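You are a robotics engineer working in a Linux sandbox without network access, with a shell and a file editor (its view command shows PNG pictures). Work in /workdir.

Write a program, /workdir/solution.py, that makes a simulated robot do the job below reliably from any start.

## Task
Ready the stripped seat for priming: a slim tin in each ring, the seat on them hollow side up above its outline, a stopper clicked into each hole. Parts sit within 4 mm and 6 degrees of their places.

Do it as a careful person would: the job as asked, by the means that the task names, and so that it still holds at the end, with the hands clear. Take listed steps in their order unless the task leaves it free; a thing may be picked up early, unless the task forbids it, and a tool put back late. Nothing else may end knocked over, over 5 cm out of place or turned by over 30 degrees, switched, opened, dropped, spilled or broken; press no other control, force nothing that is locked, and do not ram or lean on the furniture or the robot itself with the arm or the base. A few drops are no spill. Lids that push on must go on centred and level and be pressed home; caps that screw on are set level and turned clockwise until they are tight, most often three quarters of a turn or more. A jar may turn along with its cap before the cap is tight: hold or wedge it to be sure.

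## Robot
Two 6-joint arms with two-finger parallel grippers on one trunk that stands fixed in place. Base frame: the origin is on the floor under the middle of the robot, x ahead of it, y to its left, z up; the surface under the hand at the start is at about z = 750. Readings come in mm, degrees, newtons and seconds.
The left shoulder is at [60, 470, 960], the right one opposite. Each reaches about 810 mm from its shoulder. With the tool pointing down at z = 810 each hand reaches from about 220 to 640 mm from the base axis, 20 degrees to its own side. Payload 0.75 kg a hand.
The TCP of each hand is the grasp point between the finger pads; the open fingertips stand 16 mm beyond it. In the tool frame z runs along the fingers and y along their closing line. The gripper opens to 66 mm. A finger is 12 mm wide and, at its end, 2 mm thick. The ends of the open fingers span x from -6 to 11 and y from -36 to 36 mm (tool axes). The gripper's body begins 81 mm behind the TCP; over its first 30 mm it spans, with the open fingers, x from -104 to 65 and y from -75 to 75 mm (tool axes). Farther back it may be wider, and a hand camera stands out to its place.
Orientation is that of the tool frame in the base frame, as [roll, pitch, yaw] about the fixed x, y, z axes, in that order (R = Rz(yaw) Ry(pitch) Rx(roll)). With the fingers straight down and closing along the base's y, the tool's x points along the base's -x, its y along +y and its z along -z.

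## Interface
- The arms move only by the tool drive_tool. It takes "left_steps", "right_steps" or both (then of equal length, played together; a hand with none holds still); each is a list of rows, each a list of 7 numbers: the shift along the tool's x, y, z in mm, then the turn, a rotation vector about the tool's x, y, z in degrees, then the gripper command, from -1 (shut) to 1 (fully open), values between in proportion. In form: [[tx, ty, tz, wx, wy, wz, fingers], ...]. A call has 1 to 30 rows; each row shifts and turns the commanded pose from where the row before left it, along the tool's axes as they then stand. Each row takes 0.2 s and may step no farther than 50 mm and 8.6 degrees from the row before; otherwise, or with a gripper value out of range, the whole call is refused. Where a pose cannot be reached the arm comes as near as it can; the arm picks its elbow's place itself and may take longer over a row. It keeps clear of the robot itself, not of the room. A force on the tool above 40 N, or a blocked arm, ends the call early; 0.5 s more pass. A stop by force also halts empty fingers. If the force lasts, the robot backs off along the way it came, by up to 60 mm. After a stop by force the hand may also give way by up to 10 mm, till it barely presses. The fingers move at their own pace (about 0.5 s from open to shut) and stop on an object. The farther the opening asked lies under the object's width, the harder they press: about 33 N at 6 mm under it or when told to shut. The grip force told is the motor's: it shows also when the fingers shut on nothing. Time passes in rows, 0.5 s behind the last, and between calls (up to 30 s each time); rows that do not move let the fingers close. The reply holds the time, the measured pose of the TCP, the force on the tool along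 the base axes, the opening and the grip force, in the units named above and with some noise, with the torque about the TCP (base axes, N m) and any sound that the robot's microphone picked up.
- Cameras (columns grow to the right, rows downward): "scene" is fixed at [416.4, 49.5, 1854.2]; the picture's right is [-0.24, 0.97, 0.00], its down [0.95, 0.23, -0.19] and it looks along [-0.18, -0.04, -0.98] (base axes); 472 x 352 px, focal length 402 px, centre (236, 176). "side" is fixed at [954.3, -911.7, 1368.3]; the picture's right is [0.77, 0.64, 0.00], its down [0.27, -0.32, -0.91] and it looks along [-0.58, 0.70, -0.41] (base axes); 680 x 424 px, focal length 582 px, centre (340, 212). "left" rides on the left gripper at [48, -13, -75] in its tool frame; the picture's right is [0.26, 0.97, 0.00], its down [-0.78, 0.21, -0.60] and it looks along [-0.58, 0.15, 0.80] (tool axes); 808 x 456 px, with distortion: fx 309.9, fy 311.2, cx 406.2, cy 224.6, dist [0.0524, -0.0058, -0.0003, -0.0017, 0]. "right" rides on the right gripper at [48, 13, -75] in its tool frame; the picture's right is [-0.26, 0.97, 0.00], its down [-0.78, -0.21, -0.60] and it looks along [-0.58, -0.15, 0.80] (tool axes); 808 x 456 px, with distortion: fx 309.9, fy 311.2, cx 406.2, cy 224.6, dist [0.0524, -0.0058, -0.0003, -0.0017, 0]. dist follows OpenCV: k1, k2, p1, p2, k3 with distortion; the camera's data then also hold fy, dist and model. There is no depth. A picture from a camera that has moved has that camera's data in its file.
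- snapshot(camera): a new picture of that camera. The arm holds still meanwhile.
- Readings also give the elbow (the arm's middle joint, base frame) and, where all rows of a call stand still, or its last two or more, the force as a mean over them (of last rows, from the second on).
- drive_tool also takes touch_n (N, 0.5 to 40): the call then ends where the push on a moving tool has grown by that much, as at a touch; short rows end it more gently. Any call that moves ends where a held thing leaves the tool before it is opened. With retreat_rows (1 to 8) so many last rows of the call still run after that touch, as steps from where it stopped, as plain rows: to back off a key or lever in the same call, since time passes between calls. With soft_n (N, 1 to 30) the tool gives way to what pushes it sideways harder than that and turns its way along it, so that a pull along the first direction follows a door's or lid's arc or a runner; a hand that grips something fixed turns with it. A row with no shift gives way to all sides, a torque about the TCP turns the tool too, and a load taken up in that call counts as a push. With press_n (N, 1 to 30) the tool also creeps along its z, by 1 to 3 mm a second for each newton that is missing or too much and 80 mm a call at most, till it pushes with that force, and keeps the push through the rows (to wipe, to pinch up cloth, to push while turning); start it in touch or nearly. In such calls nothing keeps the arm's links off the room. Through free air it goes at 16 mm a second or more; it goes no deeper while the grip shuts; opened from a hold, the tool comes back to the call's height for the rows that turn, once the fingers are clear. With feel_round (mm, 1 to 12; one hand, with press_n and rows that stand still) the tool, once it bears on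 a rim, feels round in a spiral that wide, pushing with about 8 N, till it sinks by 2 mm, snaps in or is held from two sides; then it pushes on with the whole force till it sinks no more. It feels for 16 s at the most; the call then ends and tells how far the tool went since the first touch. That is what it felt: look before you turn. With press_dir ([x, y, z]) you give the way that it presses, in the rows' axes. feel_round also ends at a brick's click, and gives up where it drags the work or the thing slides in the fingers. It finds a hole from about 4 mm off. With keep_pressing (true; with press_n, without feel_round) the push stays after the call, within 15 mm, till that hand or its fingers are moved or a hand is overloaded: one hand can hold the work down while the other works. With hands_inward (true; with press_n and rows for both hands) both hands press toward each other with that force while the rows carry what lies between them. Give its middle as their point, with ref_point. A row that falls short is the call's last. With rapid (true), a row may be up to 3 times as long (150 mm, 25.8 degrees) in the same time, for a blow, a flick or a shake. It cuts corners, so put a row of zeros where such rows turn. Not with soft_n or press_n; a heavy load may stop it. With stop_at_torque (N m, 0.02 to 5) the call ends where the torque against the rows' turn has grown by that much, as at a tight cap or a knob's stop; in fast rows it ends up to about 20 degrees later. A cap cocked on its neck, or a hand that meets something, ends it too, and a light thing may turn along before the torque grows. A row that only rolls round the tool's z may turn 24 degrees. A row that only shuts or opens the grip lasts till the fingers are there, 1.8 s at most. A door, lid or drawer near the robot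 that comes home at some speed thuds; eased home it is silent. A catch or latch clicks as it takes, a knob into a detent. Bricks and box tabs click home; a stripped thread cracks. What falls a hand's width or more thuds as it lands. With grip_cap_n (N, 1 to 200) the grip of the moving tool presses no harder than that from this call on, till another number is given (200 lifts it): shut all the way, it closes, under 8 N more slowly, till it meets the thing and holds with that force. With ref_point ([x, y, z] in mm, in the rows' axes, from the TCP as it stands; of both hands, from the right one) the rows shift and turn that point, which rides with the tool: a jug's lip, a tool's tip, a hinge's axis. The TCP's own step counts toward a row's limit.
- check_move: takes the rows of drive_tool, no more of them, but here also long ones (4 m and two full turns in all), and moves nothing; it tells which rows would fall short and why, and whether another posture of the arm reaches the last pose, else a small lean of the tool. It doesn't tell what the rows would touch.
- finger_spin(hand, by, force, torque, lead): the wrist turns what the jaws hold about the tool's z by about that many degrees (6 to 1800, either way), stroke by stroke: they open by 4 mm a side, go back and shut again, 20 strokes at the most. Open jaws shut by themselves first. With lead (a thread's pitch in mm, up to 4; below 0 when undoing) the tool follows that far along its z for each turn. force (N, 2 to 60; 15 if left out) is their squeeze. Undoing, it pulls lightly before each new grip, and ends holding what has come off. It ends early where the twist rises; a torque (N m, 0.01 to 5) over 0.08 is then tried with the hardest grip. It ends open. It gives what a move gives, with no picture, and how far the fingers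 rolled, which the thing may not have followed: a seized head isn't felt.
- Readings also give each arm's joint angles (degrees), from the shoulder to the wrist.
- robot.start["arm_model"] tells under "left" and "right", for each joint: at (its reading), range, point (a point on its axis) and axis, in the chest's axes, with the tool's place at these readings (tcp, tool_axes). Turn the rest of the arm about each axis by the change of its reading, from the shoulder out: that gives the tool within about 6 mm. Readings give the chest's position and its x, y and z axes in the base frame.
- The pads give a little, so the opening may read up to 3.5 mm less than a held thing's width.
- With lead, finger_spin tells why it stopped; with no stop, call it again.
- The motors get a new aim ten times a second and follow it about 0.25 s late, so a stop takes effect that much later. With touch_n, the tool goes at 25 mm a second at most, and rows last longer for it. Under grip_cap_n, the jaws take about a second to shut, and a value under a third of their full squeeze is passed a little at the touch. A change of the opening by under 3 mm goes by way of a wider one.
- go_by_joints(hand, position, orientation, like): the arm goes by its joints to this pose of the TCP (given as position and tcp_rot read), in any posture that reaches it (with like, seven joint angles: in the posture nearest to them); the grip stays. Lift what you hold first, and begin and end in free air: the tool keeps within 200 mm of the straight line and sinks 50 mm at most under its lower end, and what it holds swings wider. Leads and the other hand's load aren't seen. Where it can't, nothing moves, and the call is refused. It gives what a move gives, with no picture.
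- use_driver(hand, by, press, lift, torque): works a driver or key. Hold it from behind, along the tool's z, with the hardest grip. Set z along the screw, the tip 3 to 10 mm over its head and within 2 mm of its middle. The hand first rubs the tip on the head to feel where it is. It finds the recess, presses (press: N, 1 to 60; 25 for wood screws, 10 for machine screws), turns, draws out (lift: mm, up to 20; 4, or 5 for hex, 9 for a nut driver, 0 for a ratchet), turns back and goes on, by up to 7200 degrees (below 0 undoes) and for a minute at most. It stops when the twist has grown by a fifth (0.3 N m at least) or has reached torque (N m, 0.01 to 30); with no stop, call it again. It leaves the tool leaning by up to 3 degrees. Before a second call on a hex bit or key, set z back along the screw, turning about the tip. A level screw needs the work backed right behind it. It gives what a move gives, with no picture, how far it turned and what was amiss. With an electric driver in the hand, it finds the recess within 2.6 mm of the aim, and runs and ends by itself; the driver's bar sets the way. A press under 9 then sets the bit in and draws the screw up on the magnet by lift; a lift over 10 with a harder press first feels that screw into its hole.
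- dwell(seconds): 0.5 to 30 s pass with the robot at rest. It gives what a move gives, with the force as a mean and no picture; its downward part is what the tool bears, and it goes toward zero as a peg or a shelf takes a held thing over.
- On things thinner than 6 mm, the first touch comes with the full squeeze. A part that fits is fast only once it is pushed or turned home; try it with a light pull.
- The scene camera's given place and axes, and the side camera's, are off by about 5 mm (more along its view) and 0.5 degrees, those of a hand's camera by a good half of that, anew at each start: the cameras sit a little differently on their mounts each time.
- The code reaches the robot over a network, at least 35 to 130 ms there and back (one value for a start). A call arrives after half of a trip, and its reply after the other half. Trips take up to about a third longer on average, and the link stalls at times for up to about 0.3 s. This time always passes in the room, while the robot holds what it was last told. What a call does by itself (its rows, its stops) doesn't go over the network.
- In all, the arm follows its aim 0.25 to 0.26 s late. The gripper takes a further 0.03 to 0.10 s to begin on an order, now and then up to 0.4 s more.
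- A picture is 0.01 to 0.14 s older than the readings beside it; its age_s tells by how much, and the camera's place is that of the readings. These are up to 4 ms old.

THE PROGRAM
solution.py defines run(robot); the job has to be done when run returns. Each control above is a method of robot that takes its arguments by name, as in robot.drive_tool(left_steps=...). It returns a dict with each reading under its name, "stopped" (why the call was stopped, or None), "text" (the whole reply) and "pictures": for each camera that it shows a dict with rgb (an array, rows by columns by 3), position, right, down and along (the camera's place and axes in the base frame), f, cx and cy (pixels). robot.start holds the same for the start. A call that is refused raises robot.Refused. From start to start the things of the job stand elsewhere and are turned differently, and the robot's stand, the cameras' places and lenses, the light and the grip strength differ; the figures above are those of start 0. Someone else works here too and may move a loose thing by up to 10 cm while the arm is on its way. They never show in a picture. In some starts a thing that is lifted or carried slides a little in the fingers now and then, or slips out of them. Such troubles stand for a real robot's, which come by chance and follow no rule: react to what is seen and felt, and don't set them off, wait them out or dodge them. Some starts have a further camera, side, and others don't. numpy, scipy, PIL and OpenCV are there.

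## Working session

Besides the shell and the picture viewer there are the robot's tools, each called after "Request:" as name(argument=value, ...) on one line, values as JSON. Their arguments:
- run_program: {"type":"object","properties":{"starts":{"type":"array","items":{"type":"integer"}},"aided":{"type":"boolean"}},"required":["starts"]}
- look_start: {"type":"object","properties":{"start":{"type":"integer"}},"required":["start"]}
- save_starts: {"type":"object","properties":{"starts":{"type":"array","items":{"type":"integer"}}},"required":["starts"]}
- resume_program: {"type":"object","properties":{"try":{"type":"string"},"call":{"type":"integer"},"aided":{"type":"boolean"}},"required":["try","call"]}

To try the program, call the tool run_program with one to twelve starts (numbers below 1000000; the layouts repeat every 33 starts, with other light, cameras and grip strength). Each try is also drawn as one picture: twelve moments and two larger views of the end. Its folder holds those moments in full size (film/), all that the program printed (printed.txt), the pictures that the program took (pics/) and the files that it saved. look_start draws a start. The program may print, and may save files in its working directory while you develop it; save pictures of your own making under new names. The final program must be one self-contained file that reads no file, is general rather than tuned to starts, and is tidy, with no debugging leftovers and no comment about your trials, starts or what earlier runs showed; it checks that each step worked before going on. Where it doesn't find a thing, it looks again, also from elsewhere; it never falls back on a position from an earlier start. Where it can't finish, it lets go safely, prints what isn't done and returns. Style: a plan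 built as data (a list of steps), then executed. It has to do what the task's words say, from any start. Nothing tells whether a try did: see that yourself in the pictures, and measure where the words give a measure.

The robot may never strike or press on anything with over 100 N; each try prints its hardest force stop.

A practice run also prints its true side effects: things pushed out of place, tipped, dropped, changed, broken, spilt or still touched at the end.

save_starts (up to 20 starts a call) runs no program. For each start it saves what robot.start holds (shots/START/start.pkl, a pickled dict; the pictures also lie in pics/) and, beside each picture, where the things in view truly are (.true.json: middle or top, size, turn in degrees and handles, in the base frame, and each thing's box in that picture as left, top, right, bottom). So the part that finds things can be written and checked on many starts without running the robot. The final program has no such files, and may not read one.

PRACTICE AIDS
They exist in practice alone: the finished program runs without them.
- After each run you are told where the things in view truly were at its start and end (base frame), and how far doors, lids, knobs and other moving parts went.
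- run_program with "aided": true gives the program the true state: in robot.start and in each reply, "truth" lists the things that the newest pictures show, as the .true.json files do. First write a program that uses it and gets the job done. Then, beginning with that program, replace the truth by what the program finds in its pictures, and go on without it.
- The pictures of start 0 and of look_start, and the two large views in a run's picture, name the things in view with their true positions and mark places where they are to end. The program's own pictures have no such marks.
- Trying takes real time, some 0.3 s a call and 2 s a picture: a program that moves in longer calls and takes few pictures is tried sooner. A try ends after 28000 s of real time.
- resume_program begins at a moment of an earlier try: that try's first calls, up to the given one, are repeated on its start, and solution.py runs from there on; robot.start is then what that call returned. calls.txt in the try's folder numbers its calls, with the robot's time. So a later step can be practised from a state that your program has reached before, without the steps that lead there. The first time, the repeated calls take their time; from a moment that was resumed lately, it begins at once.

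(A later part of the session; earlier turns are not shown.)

```bash
cd /workdir && ls && wc -l src/*.py
```

```text
again.py
ba_board.pkl
ba_board.py
ba_fing.pkl
ba_fing.py
ba_seat.py
ba_seat2.py
ba_seat3.py
ba_st.py
ba_tin.py
build.sh
dump.py
e1.py
e2.py
e3.py
ed.py
ev.py
fake.py
fit0.py
hd.py
held_018.pkl
hv.py
k1.py
k2.py
k3.py
k4.py
kin0.py
kin1.py
kin2.py
kin3.py
lg.py
lib.py
lst.py
mont.py
nt.sh
p.py
p1.py
p2.py
p3.py
p4.py
p5.py
p6.py
p7.py
p8.py
p_common.py
pics
probe_head.py
pu.py
pv.py
rp.py
runs
sh.py
shots
solution.py
src
src_017
src_018
st14.py
st15.py
start0
state.py
t1.py
t2.py
t3.py
t4.py
t5.py
t6.py
t7.py
u1.py
u10.py
u11.py
u12.py
u13.py
u2.py
u3.py
u4.py
u5.py
u6.py
u7.py
u8.py
u9.py
util.py
v
x.py
   113 src/a_geometry.py
   254 src/b_pictures.py
   157 src/c_models.py
   310 src/d_arm.py
    64 src/dev.py
   147 src/e_room.py
   154 src/f_sight.py
   346 src/g_plans.py
   336 src/h_job.py
   253 src/i_steps.py
  2134 total
```

```bash
cd /workdir && cat src/a_geometry.py src/d_arm.py
```

```text
import collections
import contextlib
import copy
import itertools

import cv2
import numpy as np
from scipy.linalg import block_diag
from scipy.spatial.distance import cdist
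from scipy.spatial.transform import Rotation

# ---------------------------------------------------------------- geometry
# Poses are 4 x 4 matrices in millimetres. Places are kept in the board's frame:
# origin in the middle of its top face, z up, y from the outline's nose to its rear.

X, Y, Z = np.eye(3)


class Trouble(Exception):
    """A step did not work out."""


def expect(condition, otherwise):
    if not condition:
        raise Trouble(otherwise)


def unit(v):
    v = np.asarray(v, float)
    return v / np.maximum(np.linalg.norm(v, axis=-1, keepdims=True), 1e-12)


def norm(v):
    return float(np.linalg.norm(v))


def cross(a, b):
    return np.array([a[1] * b[2] - a[2] * b[1], a[2] * b[0] - a[0] * b[2], a[0] * b[1] - a[1] * b[0]])


def turn(rotvec):
    return cv2.Rodrigues(np.asarray(rotvec, float))[0]


def about(axis, degrees):
    return turn(np.asarray(axis) * np.radians(degrees))


def rotvec(R):
    skew = np.array([R[2, 1] - R[1, 2], R[0, 2] - R[2, 0], R[1, 0] - R[0, 1]]) / 2
    sin, cos = norm(skew), (np.trace(R) - 1) / 2
    if cos < -0.9:
        return Rotation.from_matrix(R).as_rotvec()
    return skew * np.arctan2(sin, cos) / sin if sin > 1e-9 else skew


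def angle(a, b):
    return float(np.degrees(np.arccos(np.clip(unit(a) @ unit(b), -1, 1))))


def pose(p=(0, 0, 0), R=None):
    T = np.eye(4)
    T[:3, 3] = p
    if R is not None:
        T[:3, :3] = R
    return T


def inv(T):
    return pose(-T[:3, :3].T @ T[:3, 3], T[:3, :3].T)


def apply(T, points):
    return np.asarray(points, float) @ T[:3, :3].T + T[:3, 3]


def shifted(T, d):
    return pose(T[:3, 3] + d, T[:3, :3])


def nudged(T, d):
    """T shifted by d[:3] and turned about its own origin by d[3:] (radians), in the outer axes."""
    return pose(T[:3, 3] + d[:3], turn(d[3:6]) @ T[:3, :3])


def gap(A, B):
    """The nudge that takes B to A."""
    return np.concatenate([A[:3, 3] - B[:3, 3], rotvec(A[:3, :3] @ B[:3, :3].T)])


def between(A, B, stride=30.0, twist=7.0):
    """Poses on the straight way from A to B, without A, at most so many millimetres and degrees apart."""
    d = gap(B, A)
    count = int(max(1, np.ceil(norm(d[:3]) / stride), np.ceil(np.degrees(norm(d[3:])) / twist)))
    return [nudged(A, d * k / count) for k in range(1, count + 1)]


def along(p, axis):
    """A pose at p whose z is the given axis."""
    z = unit(axis)
    x = unit(cross(Y if abs(z[1]) < 0.9 else X, z))
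    return pose(p, np.column_stack([x, cross(z, x), z]))


def spread(mm, degrees):
    """Covariance of a nudge."""
    return np.diag(np.r_[np.broadcast_to(mm, 3), np.radians(np.broadcast_to(degrees, 3))] ** 2)


def tool_down(yaw=0.0, lean=0.0):
    """Fingers down, then leaning toward the heading yaw; the camera is on the side they lean away from."""
    return about(Z, yaw) @ about(Y, -lean) @ np.diag([-1.0, 1.0, -1.0])


# ---------------------------------------------------------------- the arms

def angle_about(axis, u, v):
    u, v = u - axis * (axis @ u), v - axis * (axis @ v)
    return np.arctan2(axis @ cross(u, v), u @ v)


class Chain:
    """An arm's kinematics as its motors tell them, in the robot's base frame. Angles are radians."""

    def __init__(self, model, chest):
        live = [j for j, (low, high) in enumerate(model["range"]) if high > low]
        self.live = live
        self.at = np.radians(model["at"])[live]
        self.low, self.high = np.radians(model["range"])[live].T
        self.axes = unit(np.array(model["axis"])[live] @ chest[:3, :3].T)
        self.points = apply(chest, np.array(model["point"])[live])
        u, _, vt = np.linalg.svd(np.array(model["tool_axes"]).T)
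        self.tool = chest @ pose(model["tcp"], u @ vt)

    def forward(self, q):
        """The tool's pose, and each joint's axis and point."""
        T, axes, points = np.eye(4), [], []
        for axis, point, change in zip(self.axes, self.points, q - self.at):
            axes.append(T[:3, :3] @ axis)
            points.append(apply(T, point))
            R = turn(axis * change)
            T = T @ pose(point - R @ point, R)
        return T @ self.tool, np.array(axes), np.array(points)

    def inverse(self, T):
        """Joint angles with the elbow up and the wrist bent down; None if T is too far away."""
        a, p = self.axes, self.points
        wrist = apply(T @ inv(self.tool), p[4])
        d = np.zeros(6)
        d[0] = angle_about(a[0], p[4] - p[0], wrist - p[0])
        reach = turn(-a[0] * d[0]) @ (wrist - p[1])
        upper, fore = p[2] - p[1], p[4] - p[2]
        cos = (reach @ reach - upper @ upper - fore @ fore) / (2 * norm(upper) * norm(fore))
        if abs(cos) > 1:
            return None
        d[2] = np.arccos(cos) - angle_about(a[2], upper, fore)
        d[1] = angle_about(a[1], upper + turn(a[2] * d[2]) @ fore, reach)
        rest = (turn(a[0] * d[0]) @ turn(a[1] * d[1]) @ turn(a[2] * d[2])).T @ T[:3, :3] @ self.tool[:3, :3].T
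        bend = angle_about(a[4], a[3], a[5])
        wanted = np.radians(angle(a[3], rest @ a[5]))
        d[4] = min((wanted - bend, -wanted - bend), key=lambda change: -(self.at[4] + change))
        d[3] = angle_about(a[3], turn(a[4] * d[4]) @ a[5], rest @ a[5])
        d[5] = angle_about(a[5], a[4], (turn(a[3] * d[3]) @ turn(a[4] * d[4])).T @ rest @ a[4])
        return (self.at + d + np.pi) % (2 * np.pi) - np.pi


class Arm:
    """One arm with its camera. It learns from the board where its tool truly is, and moves in the board's frame."""

    SLACK = spread(0.7, 0.2)
    FRICTION = np.radians([0.17, 0.95, 0.35, 0.22, 0.3, 0.22])
    STILL = np.radians([0.025, 0.03, 0.04, 0.1, 0.08, 0.15])
    STIFFNESS = np.array([300.0, 310.0, 370.0, 100.0, 100.0, 100.0]) * 1000     # N mm for each radian

    def __init__(self, body, name):
        self.body, self.name = body, name
        self.side = 1 if name == "left" else -1
        start = body.readings
        self.chain = Chain(start["arm_model"][name], pose(start["chest position"], np.array(start["chest axes"]).T))
        self.aim, self.grip = self.read, 1.0
        self.middle, self.friction, self.push = np.zeros(6), self.FRICTION.copy(), np.zeros(6)
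        self.lens = Picture(start["pictures"][name])
        self.mount, self.mount_known = inv(self.read) @ self.lens.T, False
        self.lens.hidden = self.lens.silhouette(finger_bodies(66), 4, inv(self.mount))
        self.parked = self.chain.inverse(pose([310, 640 * self.side, 1050], tool_down(25 * self.side)))
        self.base = np.eye(4)
        self.errors = np.zeros(18)    # nudge of the base, offsets of the joints, nudge of the tool
        self.doubt = np.diag(np.r_[11, 11, 6, np.radians([0.3, 0.3, 0.8, 0.7, 0.7, 0.7, 3, 2, 3]),
                                   0.6, 0.4, 0.5, np.radians([0.15] * 3)] ** 2)
        self.local, self.local_at = np.zeros(6), np.eye(4)
        self.held = None     # the tin or stopper in the hand, in the tool's frame

    def reading(self, what):
        return np.array(self.body.readings[f"{self.name}_{what}"], float)

    @property
    def read(self):
        turned = Rotation.from_euler("xyz", self.reading("tcp_rot"), degrees=True)
        return pose(self.reading("position"), turned.as_matrix())

    @property
    def opening(self):
        return float(self.reading("width"))

    @property
    def q(self):
        told, exact = np.radians(self.reading("joint angles"))[self.chain.live], self.chain.inverse(self.read)
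        return told if exact is None or abs(exact - told).max() > 0.02 else exact

    def modelled(self, q, errors):
        T = self.chain.forward(q + errors[6:12])[0]
        return nudged(np.eye(4), errors[:6]) @ self.base @ T @ nudged(np.eye(4), errors[12:])

    def nearby(self, T):
        """The part of the last measured error that still holds at the pose T."""
        away = gap(T, self.local_at)
        return self.local * np.exp(-(norm(away[:3]) / 150) ** 2 - (norm(away[3:]) / 0.5) ** 2)

    def place(self, q):
        """Where the tool is in the board's frame when the joints read q."""
        T = self.modelled(q, self.errors)
        return nudged(T, self.nearby(T))

    @property
    def tool(self):
        return self.place(self.q)

    def joints(self, T):
        """The joint readings that put the tool at T, or None if it is too far away."""
        if norm(apply(T, [0, 0, -200]) - apply(self.base, self.chain.points[1])) > 640:
            return None
        T = nudged(T, -self.nearby(T)) @ inv(nudged(np.eye(4), self.errors[12:]))
        q = self.chain.inverse(inv(nudged(np.eye(4), self.errors[:6]) @ self.base) @ T)
        return None if q is None else q - self.errors[6:12]

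    def strain(self, q):
        """How awkward a posture is: 0 for an easy one, infinite for one that must not be used."""
        if q is None:
            return np.inf
        low, easy_low = np.array([[-120, -85, 23, -125, 14, -165], [-100, -70, 48, -80, 32, -130]])
        high, easy_high = np.array([[120, 65, 165, 125, 118, 165], [100, 54, 150, 80, 105, 130]])
        q = np.degrees(q)
        over = np.maximum((easy_low - q) / (easy_low - low), (q - easy_high) / (high - easy_high))
        return np.inf if over.max() > 1 else float((np.maximum(over, 0) ** 2).sum())

    def heading(self, point):
        way = np.asarray(point) - apply(self.base, self.chain.points[1])
        return float(np.degrees(np.arctan2(way[1], way[0])))

    # -- seeing

    def snap(self):
        picture = self.body.snap(self.name)
        picture.T = self.tool @ self.mount
        picture.hidden = picture.silhouette(finger_bodies(self.opening), 4, inv(self.mount))
        return picture

    def find_mount(self, picture):
        """Finds how the camera sits on the hand, from a picture of the open fingers."""
        edges = finger_edges(self.opening)
        fit = Fit([(picture, lambda eye: edges, lambda x: inv(nudged(self.mount, x)), 0 * picture.hidden)],
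                  spread([2.5, 2.5, 3.5], 0.25), 0.7)
        if fit.share[0] > 0.7:
            self.mount, self.mount_known = nudged(self.mount, fit.x), True

    def locate(self, picture, covers=(), seat=None, unsure=None):
        """Places a new picture by the board in it, and learns the arm's errors from that.

        A seat, whose pose has the covariance unsure, is fitted along. Returns the fit, or None if it failed.
        """
        q = self.q
        guess = self.modelled(q, self.errors)
        steps = 0.01 * np.sqrt(np.diag(self.doubt))
        slope = np.column_stack([gap(self.modelled(q, self.errors + d), guess) / h for d, h in zip(np.diag(steps), steps)])
        prior = slope @ self.doubt @ slope.T + self.SLACK
        hidden = picture.hidden | picture.silhouette(covers, 6)

        def seen(x):
            return inv(nudged(guess, x) @ self.mount)

        if seat is None:
            fit = Fit([(picture, lambda eye: BOARD, seen, hidden)], prior)
        else:
            fit = Fit([(picture, lambda eye: BOARD, seen, hidden | picture.silhouette([seat.hull()], 8)),
                       (picture, seat_edges, lambda x: seen(x) @ nudged(seat.T, x[6:]), hidden)], block_diag(prior, unsure))
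        x, cov = fit.x[:6], fit.cov[:6, :6]
        if fit.found[-1] < 30 or fit.share[-1] < 0.4 or x @ np.linalg.solve(prior, x) > 60:
            return None
        gain = self.doubt @ slope.T @ np.linalg.inv(prior)
        self.errors = self.errors + gain @ x
        self.doubt = self.doubt - gain @ (prior - cov) @ gain.T
        self.local_at = nudged(guess, x)
        self.local = gap(self.local_at, self.modelled(q, self.errors))
        picture.T = self.tool @ self.mount
        return fit

    # -- moving

    def anchor(self):
        """After a stop the commanded pose starts anew from where the tool is."""
        self.aim, self.middle, self.push = self.read, np.zeros(6), np.zeros(6)

    def bend(self, q, force):
        """How far the soft joints must be aimed beyond q for the tool to push with this force."""
        T, axes, points = self.chain.forward(q)
        return np.cross(axes, T[:3, 3] - points) @ force / self.STIFFNESS

    def aims(self, path, force):
        """Commanded poses for a path of joint readings, each joint aimed ahead by what its friction takes."""
        q, way, aims, aimed = self.q, np.zeros(6), [], self.chain.inverse(self.aim)
        lead = np.zeros(6) if aimed is None else np.clip(aimed - q - self.push, -3 * self.FRICTION, 3 * self.FRICTION)
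        before = self.push
        for k, goal in enumerate(path):
            moves = abs(goal - q) > self.STILL
            way, q = np.where(moves, np.sign(goal - q), way), np.where(moves, goal, q)
            lead = np.where(way == 0, lead, self.middle + way * self.friction)
            self.push = before + (self.bend(q, force) - before) * (k + 1) / len(path)
            aims.append(self.chain.forward(q + lead + self.push)[0])
        return aims, q, way

    def learn(self, goal, way):
        surprise = np.clip(goal - self.q, -0.015, 0.015) * abs(way)
        surprise[[3, 5]] *= min(1.0, 2 * np.sin(goal[4]) ** 2)
        friction = np.clip(self.friction + 0.15 * way * surprise, 0.5 * self.FRICTION, 1.8 * self.FRICTION)
        self.middle = np.clip(self.middle + 0.55 * surprise - way * (friction - self.friction), -0.02, 0.02)
        self.friction = friction

    def sweep(self, q0, q1, stride=34.0, twist=7.0):
        """A path that takes the joints evenly from q0 to q1."""
        poses = [self.chain.forward(q0 + (q1 - q0) * t)[0] for t in np.linspace(0, 1, 7)]
        steps = [gap(b, a) for a, b in zip(poses, poses[1:])]
        count = int(np.ceil(6 * max(max(norm(d[:3]) / stride, np.degrees(norm(d[3:])) / twist) for d in steps) + 1e-6))
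        return [q0 + (q1 - q0) * k / count for k in range(1, count + 1)]

    def path(self, poses):
        path = [self.joints(T) for T in poses]
        if any(q is None or q[2] < np.radians(17) for q in path):
            raise Trouble(f"the {self.name} arm does not reach that far")
        return path

    def line(self, *goals, stride=20.0, twist=6.0, **options):
        """Moves the tool straight through the goals."""
        poses = [self.tool]
        for goal in goals:
            poses += between(poses[-1], goal, stride, twist)
        return self.body.follow({self: self.path(poses[1:])}, **options)

    def miss(self, T, point=(0, 0, 0)):
        return norm(apply(self.tool, point) - apply(T, point))

    def settle(self, T, within=1.0, point=(0, 0, 0), tries=6, **options):
        """Corrects the tool until a point that rides with it is where the pose T wants it."""
        for _ in range(tries):
            if self.miss(T, point) < within and np.degrees(norm(gap(T, self.tool)[3:])) < 0.6 + within:
                break
            self.body.follow({self: self.path([T])}, **options)
        return self.miss(T, point)

    def open_to(self, opening, **options):
        self.body.open_to([self], opening, **options)


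class Body:
    """The link to the robot, with its newest readings."""

    def __init__(self, robot):
        self.robot, self.readings, self.sounds = robot, dict(robot.start), ""
        self.cameras = list(robot.start["pictures"])
        self.arms = [Arm(self, "left"), Arm(self, "right")]

    def call(self, control, **arguments):
        try:
            reply = getattr(self.robot, control)(**arguments)
        except self.robot.Refused as refusal:
            for arm in self.arms:
                arm.anchor()
            raise Trouble(str(refusal)) from None
        self.readings.update(reply)
        self.sounds += str(reply.get("heard") or "")
        return reply

    def snap(self, camera):
        return Picture(self.call("snapshot", camera=camera)["pictures"][camera])

    def drive(self, aims, rest=0, **options):
        """Leads each arm's commanded pose through its aims. Returns why the robot stopped early, or None."""
        rows = {arm: [] for arm in aims}
        for goals in zip(*aims.values()):
            count = max(len(between(arm.aim, goal, 48.0, 8.4)) for arm, goal in zip(aims, goals))
            for arm, goal in zip(aims, goals):
                way, start = gap(goal, arm.aim), arm.aim
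                for k in range(1, count + 1):
                    part = nudged(start, way * k / count)
                    step, arm.aim = inv(arm.aim) @ part, part
                    rows[arm].append([*map(float, np.r_[step[:3, 3], np.degrees(rotvec(step[:3, :3]))]), arm.grip])
        rows = {f"{arm.name}_steps": some + [[0.0] * 6 + [arm.grip]] * rest for arm, some in rows.items()}
        for first in range(0, max(map(len, rows.values())), 30):
            reply = self.call("drive_tool", **{key: some[first:first + 30] for key, some in rows.items()}, **options)
            if reply["stopped"]:
                for arm in aims:
                    arm.anchor()
                return reply["stopped"]
        return None

    def follow(self, paths, force=(0, 0, 0), free=True, **options):
        """Leads arms along paths of equal length. Moves in free air teach the joints' friction."""
        plans = {arm: arm.aims(path, np.asarray(force, float)) for arm, path in paths.items()}
        stopped = self.drive({arm: plan[0] for arm, plan in plans.items()}, **options)
        if free and not stopped:
            for arm, plan in plans.items():
                arm.learn(*plan[1:])
        return stopped

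    def relax(self, arms):
        """Aims the arms at where they are, so that they stop pressing."""
        for arm in arms:
            arm.push = np.zeros(6)
        self.drive({arm: [arm.chain.forward(arm.q + arm.middle)[0]] for arm in arms})

    def open_to(self, arms, opening, **options):
        for arm in arms:
            arm.grip = float(np.clip(opening / 33 - 1, -1, 1))
        return self.drive({arm: [] for arm in arms}, 2, **options)
```

```bash
cd /workdir && cat src/h_job.py
```

```text
# ---------------------------------------------------------------- looking and handling

AT_REST = spread([3, 3, 0.2], [0.15, 0.15, 1.5])     # how unsure a known seat's pose is when it lies flat
ASIDE = np.array([15.0, -365.0, 0.0])       # where things that are in the way go
MIDWAY = np.array([-75.0, -110.0, 0.0])      # where both hands reach
RELAY = np.array([0.0, -70.0, TIN_HEIGHT + SEAT_FLOOR])     # in the seat, over the tins, where both hands reach
SEARCH = [(0, 0), (0, 0), (1.5, 0), (-1.5, 0), (0, 0), (0, 1.3), (0, -1.3), (2.7, 0), (-2.7, 0), (0, 0)]     # offsets tried at a hole
ASKEW = spread([4, 4, 3], [2, 2, 2])


def in_ring(tin, ring):
    return norm((tin.foot - ring)[:2]) < 4.5 and tin.foot[2] < 3 and tin.tilt < 3.5


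class Job:
    """The robot, what it knows of the room, and the moves that the steps are made of."""

    def __init__(self, robot):
        self.body = Body(robot)
        self.arms = self.body.arms
        self.room = self.seat = self.scene = None
        self.known = False      # the parts have been found since anything last went wrong
        self.surveys = 0
        self.set_tins = {}      # number of the ring: its tin
        self.clicked = {}       # number of the hole: its stopper
        self.seat_ready = self.seat_measured = False

    def other(self, arm):
        return self.arms[arm is self.arms[0]]

    def loose(self, kind):
        placed = [*self.set_tins.values(), *self.clicked.values()]
        return [thing for thing in self.room.things if thing.kind == kind and thing not in placed]

    def seat_is(self, T):
        """Notes the seat's pose; stoppers that are in it go along."""
        for stopper in (t for t in self.room.things if t.kind == "stopper" and t.foot[2] > self.seat.foot[2] + 1):
            if saddle_distance(apply(inv(self.seat.T), [stopper.foot]))[0] < 0:
                stopper.T = T @ inv(self.seat.T) @ stopper.T
        self.seat.T = T

    # -- getting about

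    def go(self, arm, q):
        path = route(arm, q, self.room, bulk(self.other(arm)))
        if path is None:
            raise Trouble(f"the {arm.name} arm has no clear way")
        expect(not self.body.follow({arm: path}), f"the {arm.name} arm was stopped on its way")

    def travel(self, arm, T):
        self.go(arm, arm.path([T])[0])

    def park(self, *arms):
        for arm in arms:
            if abs(arm.q - arm.parked).max() > 0.1:
                self.go(arm, arm.parked)

    def slide(self, arm, *goals, **options):
        expect(not arm.line(*goals, **options), f"the {arm.name} hand was stopped")

    # -- looking

    def snap(self, arm):
        """A picture in which the other arm counts as hiding what is behind it."""
        picture, other = arm.snap(), bulk(self.other(arm))
        picture.hidden |= picture.silhouette([box(b[:3] - b[3], b[:3] + b[3]) for b in other if b[3] > 5]
                                             + [apply(self.other(arm).tool, part) for part in finger_bodies(self.other(arm).opening)], 4)
        return picture

    def covers(self, arm, but=None):
        return [t.hull() for t in self.room.things if t is not but] + ([apply(arm.tool, arm.held.hull())] if arm.held else [])

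    def look(self, arm):
        picture = self.snap(arm)
        picture.located = arm.locate(picture, self.covers(arm)) is not None
        return picture

    def look_at_seat(self, arm, unsure=AT_REST):
        """Takes a picture and, if the seat shows in it, notes where that is as this arm reckons places."""
        picture, flat = self.snap(arm), levelled(self.seat.T)
        covers = [t.hull() for t in self.room.things if t.kind == "stopper" or t.foot[2] > flat[2, 3] - 50 and t.kind == "tin"]
        covers += [apply(arm.tool, arm.held.hull())] if arm.held else []
        picture.fit = (arm.locate(picture, covers, self.seat.at(flat), unsure)
                       or arm.locate(picture, covers, self.seat.at(flat), 9 * unsure))
        if picture.fit:
            self.seat_is(nudged(flat, picture.fit.x[6:]))
        return picture

    def view(self, arm, points, distance, **wishes):
        """Takes the hand's camera to where it sees the points."""
        self.park(self.other(arm))
        _, T = plan_view(arm, np.array(points, float, ndmin=2), distance, self.room, **wishes)
        expect(T is not None, f"the {arm.name} hand gets no view of its work")
        self.travel(arm, T)
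        if arm.grip < 1:
            arm.open_to(66)

    def overview(self):
        """A picture from the scene camera with the arms out of the way, placed by the board."""
        self.park(*self.arms)
        picture = self.body.snap("scene")
        picture.T = self.scene
        return picture

    def inspect(self, arm, thing):
        """Looks closely at a tin or stopper, and notes how it stands or lies."""
        self.view(arm, thing.middle, 150 + 2.5 * thing.radius, lean=12 * (thing.kind == "tin"))
        picture = self.look(arm)
        around = 35 + 2 * thing.radius
        found = find_things(picture, thing.kind, self.room, thing.middle[:2] - around, thing.middle[:2] + around,
                            self.room.ground(thing.middle))
        found = [t for t in found if norm(t.middle - thing.middle) < 12 + thing.radius]
        expect(found, f"a {thing.kind} is not where it was")
        thing.T = found[0].T

    def check_hold(self, arm, picture):
        """Checks that the tin or stopper is between the fingers, and measures how it sits there."""
        expect(abs(arm.opening + 1.3 - 2 * arm.held.radius) < 3.5, f"the {arm.held.kind} is not in the hand")
        seen = fit_held(picture, arm.mount, arm.held, arm.opening, -arm.tool[2, :3])
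        if seen.share > 0.45:
            arm.held.T = seen.T
        arm.held.share = seen.share

    # -- tins and stoppers

    def take(self, arms, things, use):
        """Takes up one of the things, in the way that is best for its use. Returns the arm, or None if there is no way."""
        _, way = plan_taking(arms, things, self.room, use)
        if way is None:
            return None
        arm, thing, _ = way
        self.inspect(arm, thing)
        _, way = plan_taking([arm], [thing], self.room, use)
        expect(way, f"the {thing.kind} cannot be taken as it lies")
        grasp, approach = inv(thing.T) @ way[2], APPROACH[thing.kind]
        arm.open_to(opening_for(thing))
        self.travel(arm, backed(way[2], approach))
        for part in (0.7, 0.55):
            seen = fit_thing(self.look(arm), thing, spread([2.5, 2.5, 1.2], [1.5, 1.5, 3 * (thing.tilt > 45) + 0.1]))
            expect(seen.share > 0.42, f"the {thing.kind} is not where it was")
            thing.T, G = seen.T, seen.T @ grasp
            self.slide(arm, backed(G, part * approach))
        arm.settle(backed(G, 0.5 * approach), 1.5, tries=3)
        self.slide(arm, G, stride=8)
        expect(arm.miss(G, PAD) < 9 and arm.settle(G, 1.3, PAD, tries=3) < 5, f"the fingers do not get round the {thing.kind}")
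        arm.open_to(0)
        self.room.things.remove(thing)
        thing.T = centred(thing, inv(arm.tool) @ thing.T)
        arm.held = thing
        self.slide(arm, shifted(G, 40 * Z), stride=10)
        self.check_hold(arm, self.snap(arm))
        return arm

    def release(self, arm):
        """Opens the hand and draws it back. Returns the thing, as it is thought to rest."""
        thing, arm.held = arm.held, None
        thing.T = arm.tool @ thing.T
        self.room.things.append(thing)
        self.body.relax([arm])
        arm.open_to(opening_for(thing))
        arm.line(backed(arm.tool, APPROACH[thing.kind]), stride=10)
        return thing

    def put(self, arm, goals, rim=0.0):
        """Sets the held thing down in one of the goal poses, into a rim of the given height, and lets go."""
        _, T = plan_setting(arm, arm.held, goals, self.room)
        expect(T is not None, f"the {arm.held.kind} cannot be set down as it is held")
        goal = T @ arm.held.T
        self.travel(arm, shifted(T, 40 * Z))
        for attempt in range(5):
            self.check_hold(arm, self.look_at_seat(arm) if goal[2, 3] > TIN_HEIGHT else self.look(arm))
            T, foot = goal @ inv(arm.held.T), arm.held.foot
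            self.slide(arm, shifted(T, (rim + 9) * Z), stride=10)
            if attempt > 0:
                arm.settle(shifted(T, (rim + 4) * Z), 1.1, foot)
                self.slide(arm, shifted(T, -2.5 * Z), stride=3, free=False)
                if apply(arm.tool, foot)[2] < goal[2, 3] + max(rim / 2, 4) or attempt == 4:
                    break
                self.slide(arm, shifted(T, (rim + 12) * Z), stride=6, free=False)
        thing = self.release(arm)
        thing.T = goal
        return thing

    def put_away(self, arm):
        """Sets the held thing down on a free spot near by: upright if the hand can, else as it hangs."""
        thing = arm.held.at(arm.tool @ arm.held.T)
        spots = free_spots(self.room, thing, thing.middle, 60) + [RELAY] * (thing.kind == "stopper" and self.seat.foot[2] > 50)
        for goals in [upright_at(spot) for spot in spots] + [as_it_is_at(thing, spot) for spot in spots]:
            if plan_setting(arm, arm.held, goals, self.room)[1] is not None:
                self.put(arm, goals)
                return

    def move(self, arms, things, goals, rim=0.0):
        """Moves one of the things to one of the goal poses and looks at it there. Returns it, or None if there is no way."""
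        arm = self.take(arms, things, setting(goals))
        if arm is None:
            return None
        thing = self.put(arm, goals, rim)
        self.inspect(arm, thing)
        return thing

    def stand_near(self, things, near, apart_from_seat):
        """Stands one of the things on a free spot. Returns it, or None if there is no way."""
        for spot in free_spots(self.room, things[0], near, apart_from_seat) if things else ():
            thing = self.move(self.arms, things, upright_at(spot))
            if thing:
                return thing
        return None

    def turn_round(self, thing):
        """Lays a lying thing down anew, so that a hand can stand it up. Returns it, or None if there is no way."""
        for spot in free_spots(self.room, thing, ASIDE, 70):
            goals = [T for T in as_it_is_at(thing, spot)
                     if plan_taking(self.arms[1:], [thing.at(T)], self.room.but([thing]), setting(upright_at(spot)))[0] < 5]
            if goals and self.move(self.arms, [thing], goals):
                return thing
        return None

    # -- the seat

    def pinch(self, arm, grip):
        """Brings the open fingers astride the seat's rim. Returns the seat's pose as this arm reckons places."""
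        expect(self.look_at_seat(arm).fit, "the seat is not where it was")
        T = self.seat.T @ grip
        self.slide(arm, shifted(T, 22 * Z))
        arm.settle(shifted(T, 20 * Z), 1.3, PAD)
        self.slide(arm, T, stride=5)
        arm.settle(T, 1.1, PAD, tries=4)
        return self.seat.T

    def shut_on_rim(self, arms):
        self.body.open_to(arms, 0)
        expect(all(1.5 < arm.opening < 7 for arm in arms), "the seat's rim is not between the fingers")

    def lower_seat(self, arms):
        """The hands that still pinch the seat sink until it rests."""
        drop = min(apply(arm.tool, TIPS)[:, 2].min() for arm in arms) - SEAT_FLOOR - 2
        if drop > 5:
            self.body.follow({arm: arm.path([shifted(arm.tool, -drop * part * Z) for part in np.linspace(0.04, 1, 25)])
                              for arm in arms}, free=False, touch_n=12)

    def leave_seat(self, arms):
        self.body.relax(arms)
        self.body.open_to(arms, PINCH_OPENING)
        for arm in arms:
            arm.line(shifted(arm.tool, 25 * Z), hover(arm.tool), stride=12)

    def carry(self, holds, stops, stride, **options):
        """Leads the seat, held by both hands, through poses."""
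        poses = [stops[0]]
        for S in stops[1:]:
            poses += between(poses[-1], S, stride, 4)
        paths = {arm: arm.path([S @ hold for S in poses[1:]]) for arm, hold in holds.items()}
        expect(not self.body.follow(paths, **options), "the seat was stopped or lost on its way")

    def grip_seat(self):
        """Both hands pinch the seat. Returns each hand's pose in the seat's frame."""
        self.measure_seat()
        _, grips = plan_carry(self.arms, self.room, self.seat, [self.seat.T])[0]
        self.seat_ready = grips is not None
        expect(grips, "the hands cannot both reach the seat")
        for arm, grip in zip(self.arms, grips):
            arm.open_to(PINCH_OPENING)
            self.travel(arm, hover(self.seat.T @ grip))
        seen = {arm: self.pinch(arm, grip) for arm, grip in zip(self.arms, grips)}
        holds = {arm: inv(seen[arm]) @ arm.tool for arm in self.arms}
        self.seat_measured = False
        self.shut_on_rim(self.arms)
        return holds

    def centre_seat(self, holds, height, **options):
        """Corrects both hands until the seat is over its place, so high above the tins."""
        goal = shifted(SEAT_PLACE, height * Z)
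        for _ in range(6):
            misses = [(arm.tool - goal @ hold)[:2, 3] for arm, hold in holds.items()]
            if norm(np.mean(misses, 0)) < 0.8 and max(map(norm, misses)) < 3:
                break
            self.carry(holds, [goal, goal], 5, **options)

    def measure_seat(self):
        """Has each hand look at the seat and the board together, and notes the weighted mean."""
        start, seen = levelled(self.seat.T), []
        for arm in self.arms[::-1]:
            self.view(arm, np.vstack([self.seat.hull(), saddle(0, 0, 40)[0] + OUTLINE]), 400, lean=24)
            fit = self.look_at_seat(arm, 2 * AT_REST).fit
            if fit:
                seen.append((np.linalg.inv(fit.cov[6:, 6:] + spread(0.3, 0.1)), gap(self.seat.T, start)))
        expect(seen, "the seat is not where it was")
        self.seat_is(nudged(start, np.linalg.solve(sum(weight for weight, _ in seen), sum(weight @ d for weight, d in seen))))
        self.seat_measured = True

    def seat_error(self):
        """How far the seat is from its place, in millimetres and degrees."""
        d = gap(self.seat.T, SEAT_PLACE)
        return norm(d[:3]), np.degrees(norm(d[3:]))

    def hold_seat_down(self, arm, T):
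        arm.open_to(0)
        self.travel(arm, hover(T))
        self.look_at_seat(arm)
        self.slide(arm, shifted(T, 9 * Z), stride=12)
        arm.settle(shifted(T, 6 * Z), 1.5, tries=3)
        self.slide(arm, shifted(T, -1.5 * Z), stride=2, free=False, force=-HOLD_DOWN * Z)

    def stop_holding(self, arm):
        self.body.relax([arm])
        arm.line(shifted(arm.tool, 12 * Z), hover(arm.tool), stride=5, free=False)

    def aim_at_hole(self, arm, number, spin):
        """Looks at the held stopper and the seat. Returns the tool's pose that has the stopper home in its hole."""
        self.check_hold(arm, self.look_at_seat(arm, AT_REST / 4))
        return pose(apply(self.seat.T, HOLES[number] - STEM * Z), spin) @ inv(arm.held.T)

    def push_in(self, arm, number, spin):
        """Guides the held stopper's stem into its hole and pushes until it snaps. Returns whether it did."""
        self.slide(arm, shifted(self.aim_at_hole(arm, number, spin), (STEM + 9) * Z), stride=8)
        self.body.sounds = ""
        for ahead, aside in SEARCH:
            T, foot = self.aim_at_hole(arm, number, spin), arm.held.foot
            T, home = shifted(T, ahead * unit(cross(T[:3, 1], Z)) + aside * T[:3, 1]), apply(T, foot)
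            arm.settle(shifted(T, (STEM + 3.5) * Z), 0.8, foot, tries=8)
            before = apply(arm.tool, foot) - home
            self.slide(arm, shifted(T, -Z), stride=2, free=False)
            dev("push", ahead, aside, before, apply(arm.tool, foot) - home, self.body.sounds)
            for force in (5, 10, 16):
                if "snap" in self.body.sounds or force > 5 and apply(arm.tool, foot)[2] - home[2] > STEM - 1.7:
                    break
                self.body.follow({arm: arm.path([shifted(T, -Z)])}, -force * Z, free=False)
                dev("  force", force, apply(arm.tool, foot) - home, self.body.sounds)
            if "snap" in self.body.sounds:
                return True
            self.body.relax([arm])
            self.slide(arm, shifted(arm.tool, 5 * Z), shifted(T, (STEM + 8) * Z), stride=4, free=False)
        return False
```

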